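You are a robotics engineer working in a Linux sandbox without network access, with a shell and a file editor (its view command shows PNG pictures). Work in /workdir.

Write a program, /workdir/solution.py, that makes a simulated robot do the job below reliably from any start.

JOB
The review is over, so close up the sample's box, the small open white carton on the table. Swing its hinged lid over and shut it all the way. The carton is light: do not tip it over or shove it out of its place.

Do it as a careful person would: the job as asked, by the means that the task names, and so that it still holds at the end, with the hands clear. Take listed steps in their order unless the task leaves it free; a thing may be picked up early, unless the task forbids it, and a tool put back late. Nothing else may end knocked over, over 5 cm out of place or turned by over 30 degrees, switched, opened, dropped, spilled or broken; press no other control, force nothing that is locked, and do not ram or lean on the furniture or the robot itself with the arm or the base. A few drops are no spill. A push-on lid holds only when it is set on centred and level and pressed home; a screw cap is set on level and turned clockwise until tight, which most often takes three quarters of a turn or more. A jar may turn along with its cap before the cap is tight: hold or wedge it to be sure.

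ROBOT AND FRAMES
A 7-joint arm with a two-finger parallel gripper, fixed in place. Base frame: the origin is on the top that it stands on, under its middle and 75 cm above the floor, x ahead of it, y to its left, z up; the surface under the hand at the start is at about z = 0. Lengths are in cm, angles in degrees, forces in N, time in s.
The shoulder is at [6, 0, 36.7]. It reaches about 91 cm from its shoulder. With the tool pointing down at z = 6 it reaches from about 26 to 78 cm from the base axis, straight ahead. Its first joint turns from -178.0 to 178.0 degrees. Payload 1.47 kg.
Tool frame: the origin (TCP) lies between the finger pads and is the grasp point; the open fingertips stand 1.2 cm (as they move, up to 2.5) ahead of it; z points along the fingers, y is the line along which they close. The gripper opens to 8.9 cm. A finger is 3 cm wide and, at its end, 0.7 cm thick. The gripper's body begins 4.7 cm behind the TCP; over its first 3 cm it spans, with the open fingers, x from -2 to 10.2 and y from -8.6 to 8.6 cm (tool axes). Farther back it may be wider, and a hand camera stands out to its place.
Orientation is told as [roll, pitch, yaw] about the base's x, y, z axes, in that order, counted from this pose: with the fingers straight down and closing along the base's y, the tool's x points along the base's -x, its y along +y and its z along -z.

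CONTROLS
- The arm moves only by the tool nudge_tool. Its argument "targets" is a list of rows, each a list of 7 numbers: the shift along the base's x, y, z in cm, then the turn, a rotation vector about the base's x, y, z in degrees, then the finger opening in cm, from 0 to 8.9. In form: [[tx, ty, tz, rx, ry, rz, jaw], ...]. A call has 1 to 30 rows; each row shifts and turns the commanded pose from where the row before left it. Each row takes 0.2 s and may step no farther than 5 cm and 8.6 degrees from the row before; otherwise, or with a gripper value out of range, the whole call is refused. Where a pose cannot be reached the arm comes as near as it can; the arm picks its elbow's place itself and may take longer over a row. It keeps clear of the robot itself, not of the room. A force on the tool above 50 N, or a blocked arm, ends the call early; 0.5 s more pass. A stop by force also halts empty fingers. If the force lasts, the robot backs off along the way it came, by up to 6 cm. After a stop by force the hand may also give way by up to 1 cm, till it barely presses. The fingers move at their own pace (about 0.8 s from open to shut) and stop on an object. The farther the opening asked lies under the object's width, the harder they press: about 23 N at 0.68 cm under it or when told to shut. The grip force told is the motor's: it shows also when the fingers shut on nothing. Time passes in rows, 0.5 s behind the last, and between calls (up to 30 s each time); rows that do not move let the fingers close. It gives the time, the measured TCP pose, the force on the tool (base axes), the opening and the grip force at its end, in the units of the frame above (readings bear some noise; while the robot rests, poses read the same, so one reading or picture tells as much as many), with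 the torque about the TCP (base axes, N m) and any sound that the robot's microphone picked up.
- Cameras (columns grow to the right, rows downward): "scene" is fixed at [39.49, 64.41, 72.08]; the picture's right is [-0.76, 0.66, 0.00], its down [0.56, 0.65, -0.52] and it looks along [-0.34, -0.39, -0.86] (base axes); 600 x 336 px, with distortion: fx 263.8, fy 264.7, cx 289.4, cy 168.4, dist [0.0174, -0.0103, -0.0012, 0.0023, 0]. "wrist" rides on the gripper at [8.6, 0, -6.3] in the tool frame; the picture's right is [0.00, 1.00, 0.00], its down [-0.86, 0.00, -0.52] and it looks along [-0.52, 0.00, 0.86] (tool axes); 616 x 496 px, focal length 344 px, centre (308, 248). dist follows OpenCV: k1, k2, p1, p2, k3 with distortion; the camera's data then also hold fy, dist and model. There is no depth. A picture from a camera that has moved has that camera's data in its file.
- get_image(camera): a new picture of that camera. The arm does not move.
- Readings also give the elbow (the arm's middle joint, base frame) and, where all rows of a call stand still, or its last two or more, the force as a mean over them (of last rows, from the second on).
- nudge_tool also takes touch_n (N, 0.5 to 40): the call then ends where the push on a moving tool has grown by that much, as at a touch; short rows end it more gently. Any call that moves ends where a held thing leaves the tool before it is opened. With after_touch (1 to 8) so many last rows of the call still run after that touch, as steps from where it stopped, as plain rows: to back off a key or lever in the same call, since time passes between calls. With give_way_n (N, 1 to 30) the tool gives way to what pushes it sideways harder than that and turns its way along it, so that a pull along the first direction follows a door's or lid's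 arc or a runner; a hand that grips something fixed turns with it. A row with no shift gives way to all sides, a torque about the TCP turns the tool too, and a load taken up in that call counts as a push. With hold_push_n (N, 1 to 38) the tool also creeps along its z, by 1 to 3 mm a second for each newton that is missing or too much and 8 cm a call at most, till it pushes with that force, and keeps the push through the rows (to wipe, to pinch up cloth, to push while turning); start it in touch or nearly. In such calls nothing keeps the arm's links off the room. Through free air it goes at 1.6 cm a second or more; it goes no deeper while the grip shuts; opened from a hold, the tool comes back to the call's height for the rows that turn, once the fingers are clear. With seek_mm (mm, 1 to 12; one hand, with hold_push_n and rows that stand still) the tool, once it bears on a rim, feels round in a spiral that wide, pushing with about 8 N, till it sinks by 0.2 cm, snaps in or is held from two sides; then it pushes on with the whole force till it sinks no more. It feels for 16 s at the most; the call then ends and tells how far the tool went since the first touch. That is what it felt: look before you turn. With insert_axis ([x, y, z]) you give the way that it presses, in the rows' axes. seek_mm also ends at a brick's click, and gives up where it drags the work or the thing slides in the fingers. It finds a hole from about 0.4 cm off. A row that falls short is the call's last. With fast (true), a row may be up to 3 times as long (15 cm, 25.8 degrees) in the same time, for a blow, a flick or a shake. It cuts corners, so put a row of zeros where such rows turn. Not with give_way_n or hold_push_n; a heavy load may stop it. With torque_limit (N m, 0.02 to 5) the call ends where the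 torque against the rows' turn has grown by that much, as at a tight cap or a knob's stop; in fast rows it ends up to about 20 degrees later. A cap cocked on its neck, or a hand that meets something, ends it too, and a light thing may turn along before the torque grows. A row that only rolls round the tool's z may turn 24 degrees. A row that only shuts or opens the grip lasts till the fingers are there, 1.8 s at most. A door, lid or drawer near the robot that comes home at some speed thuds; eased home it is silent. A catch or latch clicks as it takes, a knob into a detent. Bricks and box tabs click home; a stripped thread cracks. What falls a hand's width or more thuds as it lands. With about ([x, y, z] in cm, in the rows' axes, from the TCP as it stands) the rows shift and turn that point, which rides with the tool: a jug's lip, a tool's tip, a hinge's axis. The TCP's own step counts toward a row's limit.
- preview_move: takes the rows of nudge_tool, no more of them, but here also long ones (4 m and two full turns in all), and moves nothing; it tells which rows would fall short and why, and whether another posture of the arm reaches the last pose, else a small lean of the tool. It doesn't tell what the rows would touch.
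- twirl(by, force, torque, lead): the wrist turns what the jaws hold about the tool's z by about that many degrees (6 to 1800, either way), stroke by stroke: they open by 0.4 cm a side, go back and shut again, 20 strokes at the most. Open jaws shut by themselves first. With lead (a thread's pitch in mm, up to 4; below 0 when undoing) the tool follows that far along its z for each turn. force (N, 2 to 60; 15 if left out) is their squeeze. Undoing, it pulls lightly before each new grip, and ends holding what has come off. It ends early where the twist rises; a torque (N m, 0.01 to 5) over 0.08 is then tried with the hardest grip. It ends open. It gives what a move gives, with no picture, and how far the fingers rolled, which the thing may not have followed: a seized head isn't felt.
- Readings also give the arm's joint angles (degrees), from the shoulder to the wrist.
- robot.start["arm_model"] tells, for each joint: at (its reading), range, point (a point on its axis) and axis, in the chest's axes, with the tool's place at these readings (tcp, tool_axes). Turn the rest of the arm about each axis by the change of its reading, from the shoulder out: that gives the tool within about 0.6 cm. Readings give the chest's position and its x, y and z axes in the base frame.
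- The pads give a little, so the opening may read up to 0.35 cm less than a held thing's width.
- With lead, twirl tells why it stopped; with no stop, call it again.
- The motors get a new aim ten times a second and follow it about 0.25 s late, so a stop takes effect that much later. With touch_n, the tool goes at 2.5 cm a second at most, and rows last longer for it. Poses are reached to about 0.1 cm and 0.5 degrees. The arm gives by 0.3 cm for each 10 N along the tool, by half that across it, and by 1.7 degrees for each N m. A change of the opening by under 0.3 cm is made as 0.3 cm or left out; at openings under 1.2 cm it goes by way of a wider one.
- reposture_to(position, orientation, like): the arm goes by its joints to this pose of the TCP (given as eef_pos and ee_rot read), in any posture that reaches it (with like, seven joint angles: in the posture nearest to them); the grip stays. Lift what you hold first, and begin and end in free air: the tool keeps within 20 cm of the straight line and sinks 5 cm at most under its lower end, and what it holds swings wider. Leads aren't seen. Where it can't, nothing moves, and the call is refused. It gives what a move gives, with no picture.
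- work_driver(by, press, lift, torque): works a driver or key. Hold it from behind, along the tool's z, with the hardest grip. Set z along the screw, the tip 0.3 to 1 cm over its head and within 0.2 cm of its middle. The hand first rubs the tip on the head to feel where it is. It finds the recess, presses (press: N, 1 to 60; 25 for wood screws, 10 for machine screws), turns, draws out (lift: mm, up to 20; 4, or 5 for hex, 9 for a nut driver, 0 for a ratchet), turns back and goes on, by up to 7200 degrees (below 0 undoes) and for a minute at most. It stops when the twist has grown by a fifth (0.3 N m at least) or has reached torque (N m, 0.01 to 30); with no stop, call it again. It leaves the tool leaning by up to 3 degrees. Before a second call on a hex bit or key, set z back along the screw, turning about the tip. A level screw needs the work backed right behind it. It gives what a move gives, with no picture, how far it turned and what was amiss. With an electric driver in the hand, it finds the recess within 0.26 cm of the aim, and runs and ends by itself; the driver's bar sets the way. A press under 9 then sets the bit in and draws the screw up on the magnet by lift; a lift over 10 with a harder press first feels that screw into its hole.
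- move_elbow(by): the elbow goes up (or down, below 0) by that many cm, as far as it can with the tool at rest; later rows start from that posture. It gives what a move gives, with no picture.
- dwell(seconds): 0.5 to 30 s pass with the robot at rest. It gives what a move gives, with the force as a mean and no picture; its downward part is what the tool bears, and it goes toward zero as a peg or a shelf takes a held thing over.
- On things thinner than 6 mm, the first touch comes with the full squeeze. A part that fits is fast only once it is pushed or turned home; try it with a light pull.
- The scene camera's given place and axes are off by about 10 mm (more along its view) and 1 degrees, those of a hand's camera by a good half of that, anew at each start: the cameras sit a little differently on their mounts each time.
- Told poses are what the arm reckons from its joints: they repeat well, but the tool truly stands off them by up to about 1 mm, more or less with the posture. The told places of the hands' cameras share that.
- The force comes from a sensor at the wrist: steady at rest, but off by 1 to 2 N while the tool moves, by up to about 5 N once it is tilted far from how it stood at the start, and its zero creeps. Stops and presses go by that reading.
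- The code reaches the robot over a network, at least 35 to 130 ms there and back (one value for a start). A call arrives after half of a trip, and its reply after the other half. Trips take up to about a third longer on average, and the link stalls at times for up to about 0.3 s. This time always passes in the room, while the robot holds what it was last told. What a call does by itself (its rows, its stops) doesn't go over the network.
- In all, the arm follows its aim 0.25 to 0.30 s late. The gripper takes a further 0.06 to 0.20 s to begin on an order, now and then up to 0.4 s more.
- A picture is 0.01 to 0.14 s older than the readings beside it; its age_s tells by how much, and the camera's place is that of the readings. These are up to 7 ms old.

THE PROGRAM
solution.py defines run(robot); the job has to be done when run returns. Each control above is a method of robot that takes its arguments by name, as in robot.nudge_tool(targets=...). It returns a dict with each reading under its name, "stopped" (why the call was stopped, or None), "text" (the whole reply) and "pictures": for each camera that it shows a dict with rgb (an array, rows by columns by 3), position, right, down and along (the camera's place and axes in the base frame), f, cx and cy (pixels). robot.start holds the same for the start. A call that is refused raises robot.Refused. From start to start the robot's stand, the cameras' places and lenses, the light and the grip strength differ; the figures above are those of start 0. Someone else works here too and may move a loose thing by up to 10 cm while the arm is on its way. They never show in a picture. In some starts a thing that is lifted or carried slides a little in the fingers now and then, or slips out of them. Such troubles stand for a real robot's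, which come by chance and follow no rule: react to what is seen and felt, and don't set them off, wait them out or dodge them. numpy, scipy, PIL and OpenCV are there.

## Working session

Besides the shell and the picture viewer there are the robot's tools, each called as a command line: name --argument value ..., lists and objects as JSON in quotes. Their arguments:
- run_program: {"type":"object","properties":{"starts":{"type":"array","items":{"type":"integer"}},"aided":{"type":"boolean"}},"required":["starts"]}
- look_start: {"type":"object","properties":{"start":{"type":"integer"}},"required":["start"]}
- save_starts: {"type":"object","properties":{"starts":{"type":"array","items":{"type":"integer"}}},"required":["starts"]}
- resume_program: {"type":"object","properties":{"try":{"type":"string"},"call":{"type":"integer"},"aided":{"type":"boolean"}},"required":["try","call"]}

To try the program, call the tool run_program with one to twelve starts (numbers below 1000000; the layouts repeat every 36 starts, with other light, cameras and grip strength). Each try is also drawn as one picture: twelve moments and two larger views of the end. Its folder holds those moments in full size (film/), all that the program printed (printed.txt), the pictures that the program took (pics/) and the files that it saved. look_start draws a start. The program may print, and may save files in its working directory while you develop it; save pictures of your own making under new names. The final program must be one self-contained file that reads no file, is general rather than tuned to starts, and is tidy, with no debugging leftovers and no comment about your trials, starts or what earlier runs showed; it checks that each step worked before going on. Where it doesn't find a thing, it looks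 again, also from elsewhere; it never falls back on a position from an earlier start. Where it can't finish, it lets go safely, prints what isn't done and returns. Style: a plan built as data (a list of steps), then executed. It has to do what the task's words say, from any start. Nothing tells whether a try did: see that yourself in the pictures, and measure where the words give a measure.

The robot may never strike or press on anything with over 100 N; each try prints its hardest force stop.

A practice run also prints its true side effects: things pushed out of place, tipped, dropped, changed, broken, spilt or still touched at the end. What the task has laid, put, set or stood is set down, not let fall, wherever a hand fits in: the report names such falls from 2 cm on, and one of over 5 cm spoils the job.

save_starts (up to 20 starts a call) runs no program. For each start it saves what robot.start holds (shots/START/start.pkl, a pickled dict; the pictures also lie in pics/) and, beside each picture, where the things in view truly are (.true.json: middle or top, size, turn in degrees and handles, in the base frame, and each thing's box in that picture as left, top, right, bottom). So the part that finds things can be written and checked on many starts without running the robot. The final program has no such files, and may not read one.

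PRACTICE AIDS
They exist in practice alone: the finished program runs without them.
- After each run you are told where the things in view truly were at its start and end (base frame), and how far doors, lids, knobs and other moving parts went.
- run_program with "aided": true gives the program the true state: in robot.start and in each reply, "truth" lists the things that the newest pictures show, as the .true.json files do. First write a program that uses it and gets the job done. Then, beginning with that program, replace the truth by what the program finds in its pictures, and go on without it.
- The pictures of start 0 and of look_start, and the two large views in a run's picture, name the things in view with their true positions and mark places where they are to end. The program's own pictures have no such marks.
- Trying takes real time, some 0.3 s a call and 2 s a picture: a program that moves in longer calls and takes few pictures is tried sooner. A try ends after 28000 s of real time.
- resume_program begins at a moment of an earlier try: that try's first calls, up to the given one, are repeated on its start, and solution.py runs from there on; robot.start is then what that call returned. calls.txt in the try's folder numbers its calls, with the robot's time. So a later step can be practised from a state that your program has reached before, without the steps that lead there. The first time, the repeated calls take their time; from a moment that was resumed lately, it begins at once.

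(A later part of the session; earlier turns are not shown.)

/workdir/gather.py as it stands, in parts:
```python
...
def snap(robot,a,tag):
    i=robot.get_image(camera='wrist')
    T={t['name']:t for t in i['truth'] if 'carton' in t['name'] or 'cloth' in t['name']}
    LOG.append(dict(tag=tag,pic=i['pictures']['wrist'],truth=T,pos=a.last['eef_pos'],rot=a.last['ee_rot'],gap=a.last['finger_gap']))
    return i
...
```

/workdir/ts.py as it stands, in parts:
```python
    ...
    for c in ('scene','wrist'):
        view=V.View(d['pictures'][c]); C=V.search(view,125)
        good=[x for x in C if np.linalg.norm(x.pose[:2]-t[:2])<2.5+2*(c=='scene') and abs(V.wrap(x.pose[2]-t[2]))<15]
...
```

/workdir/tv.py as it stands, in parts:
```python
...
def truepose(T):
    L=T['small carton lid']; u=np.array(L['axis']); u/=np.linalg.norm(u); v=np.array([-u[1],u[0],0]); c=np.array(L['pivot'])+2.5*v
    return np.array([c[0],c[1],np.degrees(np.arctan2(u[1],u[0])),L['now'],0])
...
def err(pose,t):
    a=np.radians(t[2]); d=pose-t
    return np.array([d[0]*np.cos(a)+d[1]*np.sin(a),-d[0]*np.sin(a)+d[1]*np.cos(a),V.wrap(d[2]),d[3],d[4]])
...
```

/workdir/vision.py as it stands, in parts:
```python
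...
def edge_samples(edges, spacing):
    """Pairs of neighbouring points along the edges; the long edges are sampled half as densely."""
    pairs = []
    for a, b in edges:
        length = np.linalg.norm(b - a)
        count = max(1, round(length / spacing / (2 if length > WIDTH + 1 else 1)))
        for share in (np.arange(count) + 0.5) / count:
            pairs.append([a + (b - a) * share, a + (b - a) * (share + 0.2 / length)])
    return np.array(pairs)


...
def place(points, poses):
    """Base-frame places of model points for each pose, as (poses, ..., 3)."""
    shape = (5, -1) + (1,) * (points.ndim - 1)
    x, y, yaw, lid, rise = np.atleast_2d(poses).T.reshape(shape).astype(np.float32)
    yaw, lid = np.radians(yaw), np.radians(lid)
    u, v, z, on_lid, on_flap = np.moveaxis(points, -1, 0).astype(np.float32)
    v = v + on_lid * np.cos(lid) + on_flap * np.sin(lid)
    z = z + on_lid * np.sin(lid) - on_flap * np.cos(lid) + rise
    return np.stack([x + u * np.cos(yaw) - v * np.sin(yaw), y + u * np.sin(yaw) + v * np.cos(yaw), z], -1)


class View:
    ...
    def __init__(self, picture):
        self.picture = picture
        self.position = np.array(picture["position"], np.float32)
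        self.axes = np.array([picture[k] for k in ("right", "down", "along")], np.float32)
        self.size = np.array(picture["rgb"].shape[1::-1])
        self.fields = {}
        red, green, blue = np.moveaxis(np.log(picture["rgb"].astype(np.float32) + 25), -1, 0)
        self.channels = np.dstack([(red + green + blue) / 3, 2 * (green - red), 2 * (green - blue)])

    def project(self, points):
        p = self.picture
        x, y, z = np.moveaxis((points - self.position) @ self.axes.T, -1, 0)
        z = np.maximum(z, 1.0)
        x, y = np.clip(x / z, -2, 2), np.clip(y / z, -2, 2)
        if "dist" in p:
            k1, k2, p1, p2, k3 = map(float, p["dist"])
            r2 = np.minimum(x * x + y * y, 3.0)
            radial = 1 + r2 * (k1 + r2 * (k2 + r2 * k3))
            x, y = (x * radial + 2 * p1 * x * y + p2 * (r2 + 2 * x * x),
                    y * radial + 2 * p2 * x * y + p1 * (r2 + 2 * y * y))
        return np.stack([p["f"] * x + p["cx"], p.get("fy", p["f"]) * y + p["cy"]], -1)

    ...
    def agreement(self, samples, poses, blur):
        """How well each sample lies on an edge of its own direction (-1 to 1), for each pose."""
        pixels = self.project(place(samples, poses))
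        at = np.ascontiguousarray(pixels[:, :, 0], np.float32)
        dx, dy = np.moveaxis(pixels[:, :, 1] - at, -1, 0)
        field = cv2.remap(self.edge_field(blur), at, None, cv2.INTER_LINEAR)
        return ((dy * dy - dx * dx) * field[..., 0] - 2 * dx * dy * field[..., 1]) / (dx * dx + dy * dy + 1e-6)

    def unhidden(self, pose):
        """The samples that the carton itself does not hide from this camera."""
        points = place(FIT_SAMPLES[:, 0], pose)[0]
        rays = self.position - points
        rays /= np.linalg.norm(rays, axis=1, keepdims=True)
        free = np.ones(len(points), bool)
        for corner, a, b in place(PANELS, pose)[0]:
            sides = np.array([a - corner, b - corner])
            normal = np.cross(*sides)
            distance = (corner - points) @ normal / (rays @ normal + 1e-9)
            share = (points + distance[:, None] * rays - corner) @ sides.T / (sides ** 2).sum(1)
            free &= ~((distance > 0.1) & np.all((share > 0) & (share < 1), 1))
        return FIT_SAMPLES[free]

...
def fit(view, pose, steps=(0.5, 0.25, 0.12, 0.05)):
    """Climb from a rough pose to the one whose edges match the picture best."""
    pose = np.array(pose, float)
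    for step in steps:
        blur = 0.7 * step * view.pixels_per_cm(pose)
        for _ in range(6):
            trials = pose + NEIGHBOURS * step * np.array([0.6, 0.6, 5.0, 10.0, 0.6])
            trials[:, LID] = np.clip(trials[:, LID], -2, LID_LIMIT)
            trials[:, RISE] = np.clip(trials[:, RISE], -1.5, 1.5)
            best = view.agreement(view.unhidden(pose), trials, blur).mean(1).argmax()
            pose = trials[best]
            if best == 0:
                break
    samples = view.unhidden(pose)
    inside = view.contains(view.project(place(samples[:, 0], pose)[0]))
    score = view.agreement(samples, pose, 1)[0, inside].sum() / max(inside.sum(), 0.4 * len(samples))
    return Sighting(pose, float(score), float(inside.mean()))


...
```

```bash
cd /workdir; cat > solution.py <<'E'
"""Shut the hinged lid of the small white carton.

The carton is found by matching a model of its edges to the pictures. The fingertips then go behind
the lid, carry it over along its arc and press its flap home from straight above.
Lengths are in cm, angles in degrees, forces in N.
"""
import itertools
from dataclasses import dataclass
from typing import Callable

import cv2
import numpy as np
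from scipy.spatial.transform import Rotation

# The carton. Its own axes: u along the hinge, v from the hinge to the front wall, z up.
LENGTH, WIDTH, FOOT, RIM = 14.0, 5.0, 0.1, 3.0
LID_DEPTH, FLAP_DEPTH, FLAP_INSET = 4.95, 1.25, 0.3
LID_OPEN, LID_LIMIT = 130.0, 150.0
LID_AJAR = 20.0             # the flap is about to meet the front wall
LID_SHUT = 6.0              # the finest gap that a picture can tell from none

# A pose of the carton is [x, y, yaw, lid angle, rise]; rise takes up the camera's error in height.
X, Y, YAW, LID, RISE = range(5)

# Seeing.
EDGE_CONTRAST = 0.02        # the gradient of log brightness, per pixel, that counts as half an edge
GOOD_MATCH = 0.68           # the share of the model's edges that a picture has to show
REACH = (28.0, 78.0)
SURVEY_HEIGHT, SURVEY_RADIUS, SURVEY_BEARINGS = 36.0, 64.0, range(-100, 101, 40)
CLOSE_HEIGHT, SIDE_VIEW_TURN = 15.0, 75.0
SAME_PLACE, SAME_YAW = 0.6, 4.0

# Moving.
JAW_OPEN, JAW_PUSH = 8.9, 4.0
FINGER_AHEAD, FINGER_HALF_WIDTH = 2.45, 1.5
PUSH_RADIUS = 3.0           # near enough to the hinge that the push stays over the carton's base
BACK_CLEARANCE = 1.8
GUARD_FORCE, PRESS_FORCES = 5.0, (7.0, 12.0, 18.0)
MAX_SETBACKS = 8


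class Trouble(Exception):
    """A step did not have the result it should have."""


def wrap(angle):
    return (angle + 180) % 360 - 180


def turned(angle):
    c, s = np.cos(np.radians(angle)), np.sin(np.radians(angle))
    return np.array([[c, -s], [s, c]])


def bearing(point):
    return np.degrees(np.arctan2(point[1], point[0]))


# ---------------------------------------------------------------- the carton's model

def carton_model():
    """Panels (three corners each), upper edges and all edges; a point is [u, v, z, along lid, along flap]."""
    u, v = LENGTH / 2, WIDTH / 2
    ring = [(-u, -v), (u, -v), (u, v), (-u, v)]
    top = [(a, b, RIM, 0, 0) for a, b in ring]
    foot = [(a, b, FOOT, 0, 0) for a, b in ring]
    tip = [(a, -v, RIM, LID_DEPTH, 0) for a in (-u, u)]
    fold = [(a, -v, RIM, LID_DEPTH, 0) for a in (FLAP_INSET - u, u - FLAP_INSET)]
    tuck = [(a, -v, RIM, LID_DEPTH - 0.1, FLAP_DEPTH) for a in (FLAP_INSET - u, u - FLAP_INSET)]
    panels = [(top[i], top[i - 1], foot[i]) for i in range(4)]
    panels += [(top[0], top[1], top[3]), (top[0], top[1], tip[0]), (fold[0], fold[1], tuck[0])]
    upper = [(top[i], top[i - 1]) for i in range(4)] + [(top[0], tip[0]), (top[1], tip[1]), tip, tuck]
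    other = [(foot[i], foot[i - 1]) for i in range(4)] + list(zip(top, foot)) + list(zip(fold, tuck))
    return np.array(panels), np.array(upper), np.array(upper + other)


def edge_samples(edges, spacing):
    """Pairs of neighbouring points along the edges; the long edges are sampled half as densely."""
    pairs = []
    for a, b in edges:
        length = np.linalg.norm(b - a)
        count = max(1, round(length / spacing / (2 if length > WIDTH + 1 else 1)))
        for share in (np.arange(count) + 0.5) / count:
            pairs.append([a + (b - a) * share, a + (b - a) * (share + 0.2 / length)])
    return np.array(pairs)


PANELS, UPPER_EDGES, ALL_EDGES = carton_model()
SEARCH_SAMPLES = edge_samples(UPPER_EDGES, 1.3)
FIT_SAMPLES = edge_samples(ALL_EDGES, 0.4)
NEIGHBOURS = np.array(list(itertools.product((0, -1, 1), repeat=5))) * [0.6, 0.6, 5.0, 10.0, 0.6]


def place(points, poses):
    """Base-frame places of model points for each pose, as (poses, ..., 3)."""
    shape = (5, -1) + (1,) * (points.ndim - 1)
    x, y, yaw, lid, rise = np.atleast_2d(poses).T.reshape(shape).astype(np.float32)
    yaw, lid = np.radians(yaw), np.radians(lid)
    u, v, z, on_lid, on_flap = np.moveaxis(points, -1, 0).astype(np.float32)
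    v = v + on_lid * np.cos(lid) + on_flap * np.sin(lid)
    z = z + on_lid * np.sin(lid) - on_flap * np.cos(lid) + rise
    return np.stack([x + u * np.cos(yaw) - v * np.sin(yaw), y + u * np.sin(yaw) + v * np.cos(yaw), z], -1)


def with_lid(pose, angle):
    return np.array([*pose[:LID], angle, pose[RISE]])


def same_place(a, b):
    return np.linalg.norm(a[:2] - b[:2]) < SAME_PLACE and abs(wrap(a[YAW] - b[YAW])) < SAME_YAW


# ---------------------------------------------------------------- seeing

@dataclass
class Sighting:
    pose: np.ndarray
    match: float            # over the edges that lie inside the picture
    in_view: float

    @property
    def score(self):
        return self.match * self.in_view


class View:
    """One picture, in which the carton's edges can be matched."""

    def __init__(self, picture, camera_shift=(0.0, 0.0)):
        self.picture = picture
        self.position = (picture["position"] + np.append(camera_shift, 0)).astype(np.float32)
        self.axes = np.array([picture[k] for k in ("right", "down", "along")], np.float32)
        self.size = np.array(picture["rgb"].shape[1::-1])
        red, green, blue = np.moveaxis(np.log(picture["rgb"].astype(np.float32) + 25), -1, 0)
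        channels = np.dstack([(red + green + blue) / 3, 2 * (green - red), 2 * (green - blue)])
        channels = cv2.GaussianBlur(channels, (0, 0), 1.0)
        gx, gy = (cv2.Sobel(channels, cv2.CV_32F, *order, scale=1 / 8) for order in ((1, 0), (0, 1)))
        doubled_angle = np.dstack([(gx * gx - gy * gy).sum(2), (2 * gx * gy).sum(2)])
        self.fields = {1: doubled_angle / ((gx * gx + gy * gy).sum(2, keepdims=True) + EDGE_CONTRAST ** 2)}

    def edge_field(self, blur):
        """Edge direction times a saturating edge strength, spread over blur pixels."""
        blur = max(1, round(blur))
        if blur not in self.fields:
            self.fields[blur] = cv2.GaussianBlur(self.fields[1], (0, 0), blur)
        return self.fields[blur]

    def project(self, points):
        camera = self.picture
        x, y, z = np.moveaxis((points - self.position) @ self.axes.T, -1, 0)
        z = np.maximum(z, 1.0)
        x, y = np.clip(x / z, -2, 2), np.clip(y / z, -2, 2)
        if "dist" in camera:
            k1, k2, p1, p2, k3 = map(float, camera["dist"])
            r2 = np.minimum(x * x + y * y, 3.0)
            radial = 1 + r2 * (k1 + r2 * (k2 + r2 * k3))
            x, y = (x * radial + 2 * p1 * x * y + p2 * (r2 + 2 * x * x),
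                    y * radial + 2 * p2 * x * y + p1 * (r2 + 2 * y * y))
        return np.stack([camera["f"] * x + camera["cx"], camera.get("fy", camera["f"]) * y + camera["cy"]], -1)

    def shows(self, points):
        pixels = self.project(points)
        return np.all((pixels > 2) & (pixels < self.size - 3), -1)

    def pixels_per_cm(self, spot):
        return self.picture["f"] / np.linalg.norm(self.position - [spot[X], spot[Y], RIM])

    def agreement(self, samples, poses, blur):
        """How well each sample lies on an edge of its own direction (-1 to 1), for each pose."""
        pixels = self.project(place(samples, poses))
        at = np.ascontiguousarray(pixels[:, :, 0], np.float32)
        dx, dy = np.moveaxis(pixels[:, :, 1] - at, -1, 0)
        field = cv2.remap(self.edge_field(blur), at, None, cv2.INTER_LINEAR)
        return ((dy * dy - dx * dx) * field[..., 0] - 2 * dx * dy * field[..., 1]) / (dx * dx + dy * dy + 1e-6)

    def unhidden(self, pose):
        """The samples that the carton itself does not hide from this camera."""
        points = place(FIT_SAMPLES[:, 0], pose)[0]
        rays = self.position - points
        rays /= np.linalg.norm(rays, axis=1, keepdims=True)
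        free = np.ones(len(points), bool)
        for corner, a, b in place(PANELS, pose)[0]:
            sides = np.array([a - corner, b - corner])
            normal = np.cross(*sides)
            distance = (corner - points) @ normal / (rays @ normal + 1e-9)
            share = (points + distance[:, None] * rays - corner) @ sides.T / (sides ** 2).sum(1)
            free &= ~((distance > 0.1) & np.all((share > 0) & (share < 1), 1))
        return FIT_SAMPLES[free]

    def fit(self, pose):
        """Climb from a rough pose to the one whose edges match the picture best."""
        for step in (0.5, 0.25, 0.12, 0.05):
            blur = 0.7 * step * self.pixels_per_cm(pose)
            for _ in range(6):
                trials = pose + NEIGHBOURS * step
                trials[:, LID] = np.clip(trials[:, LID], 0, LID_LIMIT)
                trials[:, RISE] = np.clip(trials[:, RISE], -2.5, 2.5)
                best = self.agreement(self.unhidden(pose), trials, blur).mean(1).argmax()
                pose = trials[best]
                if best == 0:
                    break
        samples = self.unhidden(pose)
        inside = self.shows(place(samples[:, 0], pose)[0])
        match = self.agreement(samples, pose, 1)[0, inside].sum() / max(inside.sum(), 0.4 * len(samples))
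        return Sighting(pose, float(match), float(inside.mean()))

    def search(self, lid, count=10):
        """Fits at the most promising places within reach, for about this lid angle."""
        line = np.arange(-REACH[1], REACH[1], 1.0)
        spots = np.stack(np.meshgrid(line, line), -1).reshape(-1, 2)
        radius = np.linalg.norm(spots, axis=1)
        spots = spots[(radius > REACH[0]) & (radius < REACH[1]) & self.shows(np.insert(spots, 2, RIM, 1))]
        if not len(spots):
            return []
        blur = 0.35 * self.pixels_per_cm(spots.mean(0))
        batches = [np.c_[spots, np.tile([yaw, lid, 0], (len(spots), 1))] for yaw in range(0, 360, 10)]
        scores = np.concatenate([self.agreement(SEARCH_SAMPLES, batch, blur).mean(1) for batch in batches])
        poses = np.concatenate(batches)
        sightings = []
        for _ in range(count):
            pose = poses[scores.argmax()]
            sightings.append(self.fit(pose))
            near = np.linalg.norm(poses[:, :2] - pose[:2], axis=1) < 2.5
            scores[near & (np.abs(wrap(poses[:, YAW] - pose[YAW])) < 25)] = -1
        return sightings

    def locate(self, expected):
        """The carton's pose, wherever it now stands in the picture, or None."""
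        sightings = [self.fit(expected)] + self.search(expected[LID])
        box = max(sightings, key=lambda s: s.score).pose
        if box[LID] < LID_AJAR and abs(wrap(box[YAW] - expected[YAW])) > 90:
            box = box + [0, 0, 180, 0, 0]       # a lowered lid does not show which side the hinge is on
        sightings = [self.fit(box)] + [self.fit(with_lid(box, a)) for a in (0, 14, 35, 60, 90, LID_OPEN)]
        good = [s for s in sightings if s.score > GOOD_MATCH]
        # An open carton shows every edge of a shut one, so any good match with a raised lid comes first.
        raised = [s for s in good if s.pose[LID] > LID_SHUT]
        return max(raised or good, key=lambda s: s.score).pose if good else None


# ---------------------------------------------------------------- moving

def easy_yaw(point):
    """The hand's yaw that leaves the wrist mid-range over this point: the camera is on the outer side."""
    return bearing(point) - 180


def upright(point, height, yaw):
    """A hand pose [x, y, z, roll, pitch, yaw], fingers down, with the yaw inside the wrist's range."""
    return np.array([*point[:2], height, 0, 0, easy_yaw(point) + wrap(yaw - easy_yaw(point))])


class Arm:
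    """Keeps the commanded pose and turns paths into rows."""

    def __init__(self, robot):
        self.robot = robot
        self.reading = robot.start
        self.take_measured_pose(easy_yaw(robot.start["eef_pos"]) - robot.start["joint angles"][6])

    def take_measured_pose(self, near_yaw):
        roll, pitch, yaw = self.reading["ee_rot"]
        self.pose = np.array([*self.reading["eef_pos"], roll, pitch, near_yaw + wrap(yaw - near_yaw)])

    def send(self, rows, **options):
        try:
            self.reading = self.robot.nudge_tool(targets=rows, **options)
        except self.robot.Refused as refusal:
            raise Trouble(f"a move was refused: {refusal}") from refusal

    def follow(self, waypoints, jaw, step=4.0, **options):
        """Go through the waypoints in straight lines; Trouble if the hand is stopped or falls short."""
        path = [self.pose]
        for goal in waypoints:
            change = goal - path[-1]
            count = int(np.ceil(max(np.linalg.norm(change[:3]) / step, np.linalg.norm(change[3:]) / 8, 1)))
            path += list(np.linspace(path[-1], goal, count + 1)[1:])
        for first in range(0, len(path) - 1, 30):
            part = np.array(path[first:first + 31])
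            turns = Rotation.from_euler("xyz", part[:, 3:], degrees=True)
            rows = np.c_[np.diff(part[:, :3], axis=0), (turns[1:] * turns[:-1].inv()).as_rotvec(degrees=True)]
            self.send([[*row, jaw] for row in rows.tolist()], **options)
            self.pose = part[-1]
            short = np.linalg.norm(self.pose[:3] - self.reading["eef_pos"]) > 1.0
            if self.reading["stopped"] or short or abs(wrap(self.pose[5] - self.reading["ee_rot"][2])) > 5:
                self.take_measured_pose(part[:, 5].mean())
                raise Trouble(self.reading["stopped"] or "the hand fell short of its aim")

    def travel(self, goal, jaw):
        """Up first, then round the base rather than past it, and down last."""
        height = max(self.pose[2], goal[2])
        ends = [[np.linalg.norm(p[:2]), bearing(p), *p[3:]] for p in (self.pose, goal)]
        legs = 1 + int(abs(ends[1][1] - ends[0][1]) / 20)
        waypoints = [np.array([*turned(angle) @ [radius, 0], height, *rotation])
                     for radius, angle, *rotation in np.linspace(*ends, legs + 1)]
        self.follow(waypoints + [goal], jaw)

    def press_down(self, lowest, force):
        """Sink till the push reaches this force, let off at once, and return the height reached."""
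        count = int(np.clip(np.ceil((self.pose[2] - lowest) / 0.2), 1, 28))
        down = [0, 0, float(lowest - self.pose[2]) / count, 0, 0, 0, JAW_PUSH]
        up = [0, 0, 0.6, 0, 0, 0, JAW_PUSH]
        self.send([down] * count + [up] * 2, touch_n=force, after_touch=2)
        self.take_measured_pose(self.pose[5])
        return self.pose[2] - 2 * up[2]


# ---------------------------------------------------------------- the job

class Job:
    """The steps, and what they have found out so far."""

    def __init__(self, robot):
        self.robot = robot
        self.arm = Arm(robot)
        self.carton = None
        self.camera_error = np.zeros(2)     # level, in axes that turn with the hand

    def look(self):
        picture = self.robot.get_image(camera="wrist")["pictures"]["wrist"]
        return View(picture, -turned(self.arm.pose[5]) @ self.camera_error)

    def hand_at(self, ahead, above):
        """The hand's pose, camera to the front, with the fingertips' leading edge this far from the hinge."""
        v = ahead - WIDTH / 2 - FINGER_HALF_WIDTH
        point = self.carton[:2] + turned(self.carton[YAW]) @ [0, v]
        return upright(point, RIM + above + FINGER_AHEAD, self.carton[YAW] - 90)

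    def confirm_in_place(self, lid):
        """Trouble unless a new picture shows the carton where it was measured; gives the lid's angle."""
        seen = self.look().fit(with_lid(self.carton, lid))
        print(f"DEBUG confirm {seen.pose - self.carton} {seen.match:.2f} {seen.in_view:.2f}")
        if seen.match < GOOD_MATCH - 0.05 or not same_place(seen.pose, self.carton):
            raise Trouble("the carton and its lid are not as expected")
        return seen.pose[LID]

    def places_to_look(self):
        """Where the carton seems to be, and then all round the base, nearest first."""
        if self.carton is not None:
            yield self.carton[:2]
        else:
            hints = [s for picture in self.robot.start["pictures"].values() for s in View(picture).search(LID_OPEN)]
            hint = max(hints, key=lambda s: s.score, default=None)
            if hint and hint.score > GOOD_MATCH and abs(bearing(hint.pose)) < max(SURVEY_BEARINGS):
                yield hint.pose[:2]
        remaining = list(SURVEY_BEARINGS)
        while remaining:
            remaining.sort(key=lambda angle: abs(angle - bearing(self.arm.pose)))
            yield turned(remaining.pop(0)) @ [SURVEY_RADIUS, 0]

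    def find(self):
        for spot in self.places_to_look():
            radius = np.clip(np.linalg.norm(spot) + 6, 40, SURVEY_RADIUS)
            self.arm.travel(upright(turned(bearing(spot)) @ [radius, 0], SURVEY_HEIGHT, easy_yaw(spot)), JAW_OPEN)
            expected = np.array([*spot, 0, LID_OPEN, 0]) if self.carton is None else self.carton
            pose = self.look().locate(expected)
            print("DEBUG find", spot, pose)
            if pose is not None:
                self.carton = pose
                return
        self.carton = None
        raise Trouble("the carton is nowhere in sight")

    def measure(self):
        """Look from three sides. The camera's mounting error turns with the hand and the carton does not."""
        middle = easy_yaw(self.carton)
        poses, equations = [], []
        for yaw in (middle + SIDE_VIEW_TURN, middle - SIDE_VIEW_TURN, self.carton[YAW] - 90):
            self.arm.travel(upright(self.carton[:2] + turned(yaw) @ [-1.5, 0], CLOSE_HEIGHT, yaw), JAW_OPEN)
            poses.append(self.look().locate(self.carton))
            print("DEBUG measure", poses[-1])
            if poses[-1] is None:
                raise Trouble("the carton does not show from close by")
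            equations.append(np.c_[np.eye(2), turned(yaw)])
        equations, seen = np.vstack(equations), np.concatenate([pose[:2] for pose in poses])
        solution = np.linalg.lstsq(equations, seen, rcond=None)[0]
        self.carton = poses[-1]
        misfit = np.abs(equations @ solution - seen).max()
        print("DEBUG solved", solution, misfit)
        if misfit > SAME_PLACE / 2 or max(abs(wrap(p[YAW] - self.carton[YAW])) for p in poses) > SAME_YAW:
            raise Trouble("the views of the carton disagree")
        self.carton[:2] = solution[:2]
        self.camera_error += solution[2:]

    def reach_behind(self):
        overhang = max(0.0, -LID_DEPTH * np.cos(np.radians(self.carton[LID])))
        behind = -overhang - BACK_CLEARANCE
        self.arm.travel(self.hand_at(behind, 8.0), JAW_PUSH)
        self.confirm_in_place(self.carton[LID])
        self.arm.follow([self.hand_at(behind, PUSH_RADIUS)], JAW_PUSH, step=0.5, touch_n=GUARD_FORCE)
        self.confirm_in_place(self.carton[LID])

    def swing(self):
        """Push the lid upright, then follow its arc down to where the flap meets the front wall."""
        angles = np.radians(np.linspace(90, LID_AJAR, 11))
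        arc = [self.hand_at(PUSH_RADIUS * np.cos(a), PUSH_RADIUS * np.sin(a)) for a in angles]
        self.arm.follow(arc, JAW_PUSH, step=0.5, touch_n=GUARD_FORCE)
        self.carton[LID] = self.confirm_in_place(min(self.carton[LID], LID_AJAR - 4))
        if self.carton[LID] > 1.5 * LID_AJAR:
            raise Trouble("the lid has not come down")

    def press(self):
        """Press straight down, harder only if the fingertips stop above the level of a shut lid."""
        level = self.hand_at(PUSH_RADIUS, 0)[2]
        self.carton[LID] = 0
        for force in PRESS_FORCES:
            gap = self.arm.press_down(level - 0.7, force) - level
            print("DEBUG press", force, gap, self.arm.reading["text"])
            if gap < -0.55:
                raise Trouble("the fingers met nothing")
            if gap < 0.25:
                return
        raise Trouble(f"the lid stops {gap:.1f} cm above the rim")

    def check_shut(self):
        """With the fingers off the lid, see from the front that it stays down."""
        self.arm.travel(self.hand_at(8.5, 5.5), JAW_OPEN)
        self.robot.dwell(seconds=1.0)
        pose = self.look().locate(self.carton)
        print("DEBUG check", pose)
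        if pose is None:
            raise Trouble("the carton does not show from the front")
        self.carton = pose
        if pose[LID] > LID_SHUT:
            raise Trouble(f"the lid stands open by {pose[LID]:.0f} degrees")

    def lift_clear(self):
        goal = self.arm.pose.copy()
        goal[2] = max(goal[2], CLOSE_HEIGHT + 5)
        try:
            self.arm.follow([goal], float(np.clip(self.arm.reading["finger_gap"], 0, JAW_OPEN)))
        except Trouble as trouble:
            print(f"The hand did not lift all the way: {trouble}.")


@dataclass(frozen=True)
class Step:
    name: str
    action: Callable[[Job], None]
    retry_from: str


PLAN = [
    Step("find the carton", Job.find, retry_from="find the carton"),
    Step("measure the carton", Job.measure, retry_from="find the carton"),
    Step("reach behind the lid", Job.reach_behind, retry_from="find the carton"),
    Step("swing the lid over", Job.swing, retry_from="find the carton"),
    Step("press the lid home", Job.press, retry_from="check that the lid is shut"),
    Step("check that the lid is shut", Job.check_shut, retry_from="find the carton"),
]


def run(robot):
    job = Job(robot)
    names = [step.name for step in PLAN]
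    index = setbacks = 0
    while index < len(PLAN) and setbacks < MAX_SETBACKS:
        step = PLAN[index]
        try:
            step.action(job)
            index += 1
        except Trouble as trouble:
            print(f"Could not {step.name}: {trouble}.")
            setbacks += 1
            job.lift_clear()
            index = names.index(step.retry_from)
    job.lift_clear()
    print("The carton is shut." if index == len(PLAN) else "Not done: the carton's lid was not seen shut.")
E
cat > tv2.py <<'E'
import pickle,glob,time,sys,numpy as np
import solution as V
from tv import truepose,err
rng=np.random.default_rng(0)
for f in sorted(glob.glob('runs/007*/log.pkl')):
    print(f)
    for l in pickle.load(open(f,'rb')):
        if l['tag'] in('behind','near-70'): continue
        t=truepose(l['truth']); view=V.View(l['pic']); t0=time.time()
        e=t+[*rng.uniform(-1,1,2),0,0,0]
        if l['tag']=='part': e[3]=0
        p=view.locate(e); dt=time.time()-t0
        S=[view.fit(V.with_lid(p,a)) for a in (0,14,35,60,90,130)]
        print(f"  {l['tag']:8s}",err(p,t),round(dt,1),' '.join(f'{s.pose[3]:.0f}:{s.score:.2f}' for s in S),flush=True)
E
python3 tv2.py
```

```text
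runs/007_start0/log.pkl
  over     [  -0.28   -0.15   -0.75 -117.4    -2.43] 4.6 0:0.85 0:0.85 0:0.85 13:0.84 80:0.68 130:0.83
  near70   [ 0.29  0.37 -0.2  -1.   -1.4 ] 2.9 2:0.89 2:0.89 3:0.89 77:0.66 90:0.60 129:0.87
  near0    [ 0.42 -0.07  0.45  4.6  -1.36] 3.2 6:0.83 6:0.81 6:0.83 57:0.61 134:0.84 135:0.84
  part     [ 0.39 -0.11  0.45  1.1  -1.19] 2.7 16:0.80 16:0.80 16:0.80 60:0.56 102:0.44 121:0.48
  shut     [ 0.46 -0.12  0.43 60.5  -1.15] 2.8 4:0.85 4:0.85 4:0.85 60:0.68 103:0.54 127:0.57
runs/007_start1/log.pkl
  over     [ 0.43  0.09 -0.2  -0.5  -0.51] 2.1 0:0.71 0:0.71 0:0.71 56:0.50 56:0.50 130:0.78
  near70   [-0.04 -0.1  -0.35 -0.3   0.07] 3.4 2:0.89 2:0.89 2:0.89 73:0.71 73:0.71 130:0.87
  near0    [-0.03  0.3   0.05  3.3   0.17] 2.4 6:0.80 6:0.80 6:0.80 54:0.55 134:0.83 134:0.83
  part     [-0.07  0.2   0.35  0.6   0.46] 2.4 15:0.84 15:0.84 30:0.57 56:0.54 121:0.41 121:0.41
  shut     [-0.06  0.26  0.   56.2   0.38] 2.6 3:0.86 3:0.86 3:0.86 56:0.71 122:0.58 122:0.58
runs/007_start18/log.pkl
  over     [ 0.48 -0.16 -1.25 -2.4  -0.9 ] 4.5 0:0.84 0:0.84 0:0.84 9:0.81 83:0.63 128:0.85
  near70   [ 0.37  0.09 -1.    0.   -0.81] 1.8 2:0.87 2:0.87 2:0.87 61:0.52 90:0.58 130:0.86
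  near0    [ 0.27 -0.16 -1.    4.3  -0.85] 2.8 0:0.85 0:0.85 0:0.85 55:0.57 134:0.83 134:0.83
  part     [ 0.23 -0.16 -0.55 -0.1  -0.5 ] 2.5 12:0.85 14:0.84 12:0.85 57:0.49 95:0.53 97:0.52
  shut     [ 0.28 -0.1  -0.93  0.   -0.58] 2.8 0:0.87 0:0.87 0:0.87 60:0.64 104:0.61 104:0.61
runs/007_start21/log.pkl
  over     [-0.11 -0.36  0.15  0.2  -0.35] 8.1 5:0.80 5:0.80 6:0.80 64:0.64 80:0.58 131:0.80
  near70   [ 0.34 -0.59  0.4   0.7  -0.31] 6.1 3:0.89 3:0.89 3:0.89 73:0.67 72:0.70 131:0.88
  near0    [-0.54 -0.49  0.    3.2  -0.24] 5.2 2:0.86 2:0.86 2:0.86 54:0.59 133:0.86 133:0.86
  part     [-0.63 -0.49  0.    1.7  -0.01] 4.1 14:0.85 14:0.85 14:0.85 56:0.61 121:0.53 121:0.53
  shut     [-0.63 -0.42  0.05 56.2   0.12] 3.5 3:0.86 0:0.91 3:0.86 56:0.71 122:0.60 122:0.60
runs/007_start3/log.pkl
  over     [ 0.01  0.06 -0.35 -0.5  -0.35] 7.1 3:0.73 3:0.73 4:0.71 17:0.71 95:0.64 130:0.75
  near70   [-0.03 -0.28 -0.45 -0.3  -0.2 ] 3.0 3:0.90 3:0.90 3:0.90 74:0.71 74:0.71 130:0.87
  near0    [-0.21  0.09 -0.2   4.2  -0.12] 3.0 0:0.85 0:0.85 0:0.85 54:0.58 134:0.85 134:0.85
  part     [-0.25  0.11  0.35  1.4   0.08] 2.6 0:0.65 15:0.83 31:0.59 56:0.51 110:0.47 110:0.47
  shut     [-0.24  0.14  0.07 58.7   0.11] 2.4 3:0.86 2:0.86 3:0.86 59:0.68 102:0.57 102:0.57
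runs/007_start30/log.pkl
  over     [ 0.58 -0.47 -1.5   0.   -0.34] 5.5 10:0.83 10:0.83 10:0.83 24:0.81 82:0.64 130:0.86
  near70   [ 0.89 -0.27 -1.6  -0.1  -0.31] 5.9 2:0.90 2:0.90 2:0.90 74:0.70 74:0.70 130:0.88
  near0    [-0.04 -0.83 -1.5   3.2  -0.48] 3.8 1:0.85 6:0.83 1:0.85 53:0.57 133:0.85 133:0.85
  part     [-0.14 -0.9  -1.6   0.7  -0.11] 2.3 14:0.80 14:0.80 14:0.80 55:0.52 118:0.45 118:0.45
  shut     [-0.15 -0.75 -1.75  0.   -0.11] 2.2 0:0.87 0:0.87 0:0.87 56:0.67 98:0.59 119:0.54
runs/007_start7/log.pkl
  over     [-0.25 -0.79  0.   -1.7  -0.36] 5.5 9:0.84 9:0.84 9:0.84 9:0.84 83:0.62 128:0.85
  near70   [ 1.15 -0.11  0.   -0.1  -0.43] 3.6 3:0.90 3:0.90 3:0.90 74:0.71 74:0.71 130:0.88
  near0    [ 0.28 -1.07  0.    3.3  -0.43] 3.0 1:0.84 6:0.82 1:0.84 52:0.59 133:0.85 133:0.85Traceback (most recent call last):
  File "/workdir/tv2.py", line 13, in <module>
    S=[view.fit(V.with_lid(p,a)) for a in (0,14,35,60,90,130)]
                ~~~~~~~~~~^^^^^
  File "/workdir/solution.py", line 106, in with_lid
    return np.array([*pose[:LID], angle, pose[RISE]])
                      ~~~~^^^^^^
TypeError: 'NoneType' object is not subscriptable
```

```bash
cd /workdir; python3 - <<'E'
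s=open('solution.py').read()
s=s.replace('''def edge_samples(edges, spacing):
    """Pairs of neighbouring points along the edges; the long edges are sampled half as densely."""
    pairs = []
    for a, b in edges:
        length = np.linalg.norm(b - a)
        count = max(1, round(length / spacing / (2 if length > WIDTH + 1 else 1)))
''','''def edge_samples(edges, spacing, long_spacing):
    """Pairs of neighbouring points along the edges, with a spacing of its own for the long edges."""
    pairs = []
    for a, b in edges:
        length = np.linalg.norm(b - a)
        count = round(length / (long_spacing if length > WIDTH + 1 else spacing))
''')
s=s.replace('''SEARCH_SAMPLES = edge_samples(UPPER_EDGES, 1.3)
FIT_SAMPLES = edge_samples(ALL_EDGES, 0.4)
''','''SEARCH_SAMPLES = edge_samples(UPPER_EDGES, 1.3, 2.6)
FIT_SAMPLES = edge_samples(ALL_EDGES, 0.4, 0.8)
DENSE_SAMPLES = edge_samples(ALL_EDGES, 0.25, 0.25)
''')
s=s.replace('''    def unhidden(self, pose):''','''    def unhidden(self, samples, pose):''').replace("place(FIT_SAMPLES[:, 0], pose)[0]","place(samples[:, 0], pose)[0]").replace("return FIT_SAMPLES[free]","return samples[free]").replace("self.unhidden(pose)","self.unhidden(FIT_SAMPLES, pose)")
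i=s.index("    def search(self")
s=s[:i]+'''    def evidence(self, pose):
        """Length of edge found less length of edge missing, with coinciding edges counted once."""
        samples = self.unhidden(DENSE_SAMPLES, pose)
        spots = self.project(place(samples[:, 0], pose)[0]) / self.pixels_per_cm(pose)
        crowding = np.exp(-cdist(spots, spots, "sqeuclidean") / (2 * 0.2 ** 2)).sum(1)
        return float(((self.agreement(samples, pose, 1)[0] - 0.45) / crowding).sum())

'''+s[i:]
i=s.index("    def locate(self"); j=s.index("# ---------------------------------------------------------------- moving")
s=s[:i]+'''    def locate(self, expected):
        """The carton's pose, wherever it now stands in the picture and however its lid does, or None."""
        sightings = [self.fit(expected)] + self.search(expected[LID])
        likeliest = max(sightings, key=lambda s: s.score).pose
        if likeliest[LID] < LID_AJAR and abs(wrap(likeliest[YAW] - expected[YAW])) > 90:
            likeliest = likeliest + [0, 0, 180, 0, 0]       # a lowered lid hides which side the hinge is on
        boxes = [likeliest] if same_place(likeliest, expected) else [likeliest, expected]
        sightings = [self.fit(with_lid(box, lid)) for box in boxes for lid in (box[LID], 0, 14, 40, 90, LID_OPEN)]
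        good = [s.pose for s in sightings if s.score > GOOD_MATCH]
        return max(good, key=self.evidence, default=None)


'''+s[j:]
s=s.replace("from scipy.spatial.transform","from scipy.spatial.distance import cdist\nfrom scipy.spatial.transform")
open('solution.py','w').write(s)
E
cat > tv2.py <<'E'
import pickle,glob,time,sys,numpy as np,cv2
cv2.setNumThreads(1)
import solution as V
from tv import truepose,err
from multiprocessing import Pool
def job(f):
    rng=np.random.default_rng(0); out=[f]
    for l in pickle.load(open(f,'rb')):
        if l['tag'] in('behind','near-70'): continue
        t=truepose(l['truth']); view=V.View(l['pic']); t0=time.time()
        e=t+[*rng.uniform(-1,1,2),0,0,0]
        if l['tag']=='part': e[3]=0
        p=view.locate(e); dt=time.time()-t0
        if p is None: out.append(l['tag']+' NONE'); continue
        S={round(s.pose[3]):s for s in [view.fit(V.with_lid(p,a)) for a in (0,14,40,90,130)]}
        out.append(f"  {l['tag']:7s} {err(p,t)} "+' '.join(f'{k}:{s.score:.2f}/{view.evidence(s.pose):.0f}' for k,s in S.items()))
    return '\n'.join(out)
for o in Pool(2).imap(job,sorted(glob.glob('runs/007*/log.pkl'))): print(o,flush=True)
E
OMP_NUM_THREADS=1 python3 tv2.py
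```

```text
runs/007_start0/log.pkl
  over    [-0.08 -0.13  0.1   0.5  -1.55] 0:0.85/36 80:0.68/30 130:0.83/66
  near70  [ 0.29  0.37 -0.2  -1.   -1.4 ] 2:0.89/35 3:0.89/35 90:0.60/15 129:0.87/65
  near0   [ 0.41 -0.12  0.45  2.6  -1.48] 6:0.83/43 135:0.84/54
  part    [ 0.41 -0.07  0.35  0.7  -1.12] 16:0.80/46 101:0.44/-6 121:0.48/10
  shut    [ 0.5  -0.14  0.43  3.9  -1.19] 4:0.85/43 46:0.53/12 118:0.58/20 127:0.57/23
runs/007_start1/log.pkl
  over    [ 0.46  0.1  -0.25  0.   -0.47] 0:0.71/27 56:0.50/14 130:0.79/56
  near70  [-0.06 -0.08 -0.35 -0.6   0.1 ] 2:0.89/36 1:0.89/36 73:0.71/28 129:0.87/68
  near0   [-0.03  0.28  0.    3.2   0.16] 2:0.81/38 6:0.80/43 133:0.83/56
  part    [-0.07  0.19  0.35  0.5   0.44] 15:0.84/56 30:0.57/30 116:0.41/-1
  shut    [-0.06  0.19  0.25  3.4   0.31] 3:0.86/48 41:0.56/16 88:0.56/10 122:0.58/24
runs/007_start18/log.pkl
  over    [ 0.49 -0.15 -1.2  -1.9  -0.9 ] 0:0.84/44 83:0.63/29 128:0.85/79
  near70  [ 0.4   0.08 -0.9   0.   -0.86] 3:0.87/33 89:0.57/14 130:0.85/65
  near0   [ 0.28 -0.17 -1.    4.2  -0.85] 5:0.83/41 0:0.85/37 134:0.83/56
  part    [ 0.23 -0.16 -0.65 -0.3  -0.48] 12:0.85/55 14:0.84/53 95:0.52/9 97:0.52/6
  shut    [ 0.28 -0.1  -0.93  0.   -0.58] 0:0.87/37 46:0.61/15 104:0.61/16
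runs/007_start21/log.pkl
  over    [-0.09 -0.38  0.25  0.2  -0.38] 6:0.80/48 5:0.80/47 80:0.58/24 130:0.80/74
  near70  [ 0.34 -0.59  0.4   0.7  -0.31] 3:0.89/37 72:0.70/29 131:0.88/68
  near0   [-0.53 -0.46  0.    3.2  -0.22] 2:0.86/43 133:0.86/64
  part    [-0.63 -0.46  0.    1.7   0.03] 14:0.85/57 121:0.53/22
  shut    [-0.64 -0.52  0.05  2.7  -0.01] 3:0.86/49 0:0.91/46 122:0.60/30
runs/007_start3/log.pkl
  over    [ 0.01  0.04 -0.45 -0.7  -0.36] 2:0.73/41 16:0.71/41 95:0.64/32 129:0.75/74
  near70  [-0.05 -0.28 -0.65 -0.6  -0.15] 4:0.90/37 3:0.90/37 74:0.71/30 129:0.88/69
  near0   [-0.19  0.11 -0.35  4.3  -0.1 ] 0:0.85/41 133:0.85/61
  part    [-0.25  0.1   0.25  1.7   0.07] 0:0.65/31 15:0.83/53 31:0.59/29 113:0.42/2
  shut    [-0.24  0.09  0.    2.5   0.07] 2:0.87/46 102:0.57/13
runs/007_start30/log.pkl
  over    [ 0.64 -0.52 -1.45 -0.5  -0.59] 11:0.83/38 86:0.69/35 130:0.85/71
  near70  [ 0.91 -0.27 -1.5   0.7  -0.34] 4:0.90/36 2:0.90/36 74:0.70/28 130:0.87/67
  near0   [-0.06 -0.81 -1.45  2.6  -0.44] 1:0.85/38 6:0.83/45 133:0.85/60
  part    [-0.11 -0.86 -1.6  -0.5  -0.11] 13:0.81/53 12:0.81/53 119:0.45/10
  shut    [-0.15 -0.75 -1.75  0.   -0.11] 0:0.87/41 98:0.59/16 119:0.54/20
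runs/007_start7/log.pkl
  over    [-0.24 -0.81  0.15 -1.2  -0.42] 0:0.87/47 83:0.62/28 129:0.85/81
  near70  [ 1.15 -0.1   0.    0.   -0.44] 3:0.90/36 74:0.71/29 130:0.89/68
  near0   [ 0.25 -1.09  0.05  3.3  -0.45] 1:0.84/36 6:0.82/42 133:0.85/57
part NONE
  shut    [ 0.19 -1.07  0.32  3.7  -0.19] 0:0.91/44 42:0.61/20 124:0.58/27
runs/007_start9/log.pkl
  over    [-0.49  0.33 -0.2  -2.   -0.79] 0:0.69/17 94:0.63/36 128:0.82/60
  near70  [ 0.94 -0.08 -0.35  0.   -0.64] 1:0.89/34 89:0.64/14 130:0.88/64
  near0   [ 0.39 -0.81 -0.4   2.5  -0.56] 0:0.83/36 132:0.84/57
  part    [ 0.29 -0.88 -0.35  0.5  -0.29] 16:0.82/52 15:0.82/52 30:0.57/28 114:0.45/4
  shut    [ 0.33 -0.79 -0.11  3.9  -0.38] 0:0.87/41 41:0.53/16 101:0.59/14 118:0.54/19
```

```bash
cd /workdir; cat > tv3.py <<'E'
import pickle,numpy as np
import solution as V
from tv import truepose,err
L=pickle.load(open('runs/007_start7/log.pkl','rb'))
l=[x for x in L if x['tag']=='part'][0]
t=truepose(l['truth']); view=V.View(l['pic'])
for lid in (0,10,130):
    print('lid',lid)
    for s in view.search(lid)[:6]: print(err(s.pose,t),round(s.score,2),round(view.evidence(s.pose)))
E
python3 tv3.py
```

```text
lid 0
[   4.19  -15.46 -158.45  -11.9    -0.56] 0.46 1
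[  7.41 -10.74 -69.95  -2.    -1.23] 0.35 -14
[  3.74 -14.36  24.25 -14.4    0.1 ] 0.52 1
[   6.82  -13.59 -152.15  -11.4    -0.26] 0.47 -1
[   5.78  -19.31 -156.7   -14.4    -0.18] 0.5 9
[ -19.99  -13.14 -123.    -14.4    -0.23] 0.35 -20
lid 10
[   3.96  -14.88 -157.05  -11.9    -0.25] 0.51 4
[  7.41 -10.74 -69.95  -2.    -1.23] 0.35 -14
[   6.77  -13.51 -151.9   -11.9    -0.19] 0.47 -1
[ 10.09 -17.83  29.2    3.1   -0.45] 0.42 -11
[  3.73 -14.34  23.3   -1.1    0.17] 0.5 -8
[ 17.69  -9.02 124.8   -9.4    0.65] 0.4 -15
lid 130
[   4.18  -15.34 -156.45  111.1    -0.55] 0.43 -14
[   6.42  -13.2  -153.15  113.6     0.07] 0.33 -23
[ -0.04  -0.21  22.65 110.1   -0.06] 0.32 -22
[ -8.2  -10.79 116.3  120.1   -1.21] 0.29 -41
[  0.8   -1.7   27.9  123.     1.32] 0.33 -29
[  3.68 -14.24  22.05 121.     0.19] 0.3 -34
```

```bash
cd /workdir; python3 - <<'E'
s=open('solution.py').read()
i=s.index("        channels = np.dstack([(red"); j=s.index("    def project(self")
s=s[:i]+'''        self.channels = np.dstack([(red + green + blue) / 3, 2 * (green - red), 2 * (green - blue)])
        self.fields = {}

    def edge_field(self, scale):
        """Edge direction (as a doubled angle) times a saturating edge strength, at a scale in pixels."""
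        scale = max(1, round(scale))
        if scale not in self.fields:
            smooth = cv2.GaussianBlur(self.channels, (0, 0), scale)
            gx, gy = (cv2.Sobel(smooth, cv2.CV_32F, *order, scale=scale / 8) for order in ((1, 0), (0, 1)))
            direction = np.dstack([(gx * gx - gy * gy).sum(2), (2 * gx * gy).sum(2)])
            self.fields[scale] = direction / ((gx * gx + gy * gy).sum(2, keepdims=True) + EDGE_CONTRAST ** 2)
        return self.fields[scale]

'''+s[j:]
s=s.replace('''    def pixels_per_cm(self, spot):
        return self.picture["f"] / np.linalg.norm(self.position - [spot[X], spot[Y], RIM])
''','''    def pixels_per_cm(self, spots):
        level = np.linalg.norm(spots[..., :2] - self.position[:2], axis=-1)
        return self.picture["f"] / np.hypot(level, self.position[2] - RIM)
''')
s=s.replace("def agreement(self, samples, poses, blur)","def agreement(self, samples, poses, scale)").replace("self.edge_field(blur)","self.edge_field(scale)")
s=s.replace("blur = 0.7 * step * self.pixels_per_cm(pose)","scale = FS * step * self.pixels_per_cm(pose)").replace("trials, blur)","trials, scale)")
i=s.index("        blur = 0.35 *"); j=s.index("        poses = np.concatenate(batches)")
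s=s[:i]+'''        scales = np.ceil(SS * self.pixels_per_cm(spots))
        batches, scores = [], []
        for scale, yaw in itertools.product(np.unique(scales), range(0, 360, 10)):
            band = spots[scales == scale]
            batches.append(np.c_[band, np.tile([yaw, lid, 0], (len(band), 1))])
            scores.append(self.agreement(SEARCH_SAMPLES, batches[-1], scale).mean(1))
        poses, scores = np.concatenate(batches), np.concatenate(scores)
'''+s[j+len("        poses = np.concatenate(batches)\n"):]
s=s.replace("class Trouble","FS, SS = 0.4, 0.2\nclass Trouble")
open('solution.py','w').write(s)
E
cat > tv4.py <<'E'
import pickle,glob,time,sys,numpy as np,cv2
cv2.setNumThreads(1)
import solution as V
from tv import truepose,err
from multiprocessing import Pool
if len(sys.argv)>2: V.FS,V.SS=float(sys.argv[1]),float(sys.argv[2])
def job(f):
    rng=np.random.default_rng(0); out=[]
    for l in pickle.load(open(f,'rb')):
        if l['tag'] in('behind',): continue
        t=truepose(l['truth']); view=V.View(l['pic'])
        e=t.copy()
        if l['tag']=='part': e[3]=0
        C=view.search(e[3]); ok=[k for k,s in enumerate(C) if np.abs(err(s.pose,t)[:2]).max()<1.4 and abs(V.wrap(2*err(s.pose,t)[2]))<8]
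        conv=0
        for k in range(4):
            s=view.fit(t+[*rng.uniform(-.7,.7,2),rng.uniform(-4,4),0,0]); conv+=s.score>.72
        out.append((l['tag'],ok[0] if ok else 99,max([C[k].score for k in ok],default=0),conv))
    return out
R=sum(Pool(2).map(job,sorted(glob.glob('runs/007*/log.pkl'))),[])
for tag in ('over','near70','near-70','near0','part','shut'):
    print(tag,[r[1] for r in R if r[0]==tag],[round(r[2],2) for r in R if r[0]==tag],sum(r[3] for r in R if r[0]==tag))
E
export OMP_NUM_THREADS=1; for a in "0.4 0.2" "0.7 0.3" "0.25 0.12"; do echo $a; python3 tv4.py $a; done
```

```text
0.4 0.2
over [0, 0, 0, 0, 0, 2, 0, 0] [0.83, 0.79, 0.85, 0.8, 0.75, 0.85, 0.85, 0.82] 32
near70 [0, 0, 0, 0, 0, 0, 0, 0] [0.88, 0.87, 0.85, 0.88, 0.87, 0.87, 0.88, 0.88] 32
near-70 [0, 0, 0, 0, 0, 0, 0, 0] [0.87, 0.85, 0.86, 0.86, 0.86, 0.86, 0.87, 0.85] 32
near0 [0, 0, 0, 0, 0, 0, 0, 0] [0.84, 0.83, 0.83, 0.86, 0.85, 0.85, 0.85, 0.84] 32
part [0, 7, 2, 0, 0, 0, 2, 2] [0.67, 0.84, 0.85, 0.85, 0.83, 0.81, 0.67, 0.63] 31
shut [0, 0, 0, 0, 0, 0, 0, 0] [0.88, 0.89, 0.88, 0.92, 0.9, 0.88, 0.92, 0.89] 32
0.7 0.3
over [0, 0, 0, 0, 0, 0, 0, 0] [0.83, 0.79, 0.85, 0.79, 0.75, 0.86, 0.85, 0.82] 32
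near70 [0, 0, 0, 0, 0, 0, 0, 0] [0.88, 0.87, 0.86, 0.88, 0.87, 0.87, 0.88, 0.88] 32
near-70 [0, 0, 0, 0, 0, 0, 0, 0] [0.87, 0.85, 0.86, 0.87, 0.86, 0.86, 0.87, 0.85] 32
near0 [0, 0, 0, 0, 0, 0, 0, 0] [0.84, 0.83, 0.83, 0.86, 0.85, 0.85, 0.85, 0.84] 32
part [0, 3, 0, 0, 0, 0, 1, 1] [0.8, 0.84, 0.84, 0.85, 0.83, 0.8, 0.83, 0.82] 32
shut [0, 0, 0, 0, 0, 0, 0, 0] [0.88, 0.89, 0.88, 0.92, 0.9, 0.88, 0.92, 0.89] 32
0.25 0.12
over [0, 0, 0, 0, 0, 1, 0, 0] [0.83, 0.79, 0.85, 0.79, 0.74, 0.85, 0.85, 0.82] 31
near70 [0, 0, 0, 0, 0, 0, 0, 0] [0.88, 0.87, 0.85, 0.88, 0.87, 0.87, 0.88, 0.88] 32
near-70 [0, 0, 0, 0, 0, 0, 0, 0] [0.87, 0.85, 0.86, 0.86, 0.86, 0.86, 0.87, 0.85] 32
near0 [0, 0, 0, 0, 0, 0, 0, 0] [0.84, 0.83, 0.83, 0.86, 0.85, 0.85, 0.85, 0.84] 32
part [0, 99, 0, 0, 0, 99, 9, 99] [0.67, 0, 0.84, 0.85, 0.68, 0, 0.67, 0] 29
shut [0, 0, 0, 0, 0, 0, 0, 0] [0.88, 0.89, 0.88, 0.92, 0.9, 0.88, 0.92, 0.89] 30
```

```bash
cd /workdir; sed -i 's/^FS, SS = 0.4, 0.2$//; s/scale = FS \* step/scale = 0.7 * step/; s/np.ceil(SS \* self/np.ceil(0.3 * self/' solution.py; grep -n "FS\|SS \|0.7 \* step\|0.3 \* self" solution.py; python3 -c "import solution"; sed -n 36,48p solution.py
```

```text
197:            scale = 0.7 * step * self.pixels_per_cm(pose)
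226:        scales = np.ceil(0.3 * self.pixels_per_cm(spots))
FINGER_AHEAD, FINGER_HALF_WIDTH = 2.45, 1.5
PUSH_RADIUS = 3.0           # near enough to the hinge that the push stays over the carton's base
BACK_CLEARANCE = 1.8
GUARD_FORCE, PRESS_FORCES = 5.0, (7.0, 12.0, 18.0)
MAX_SETBACKS = 8



class Trouble(Exception):
    """A step did not have the result it should have."""


def wrap(angle):
```

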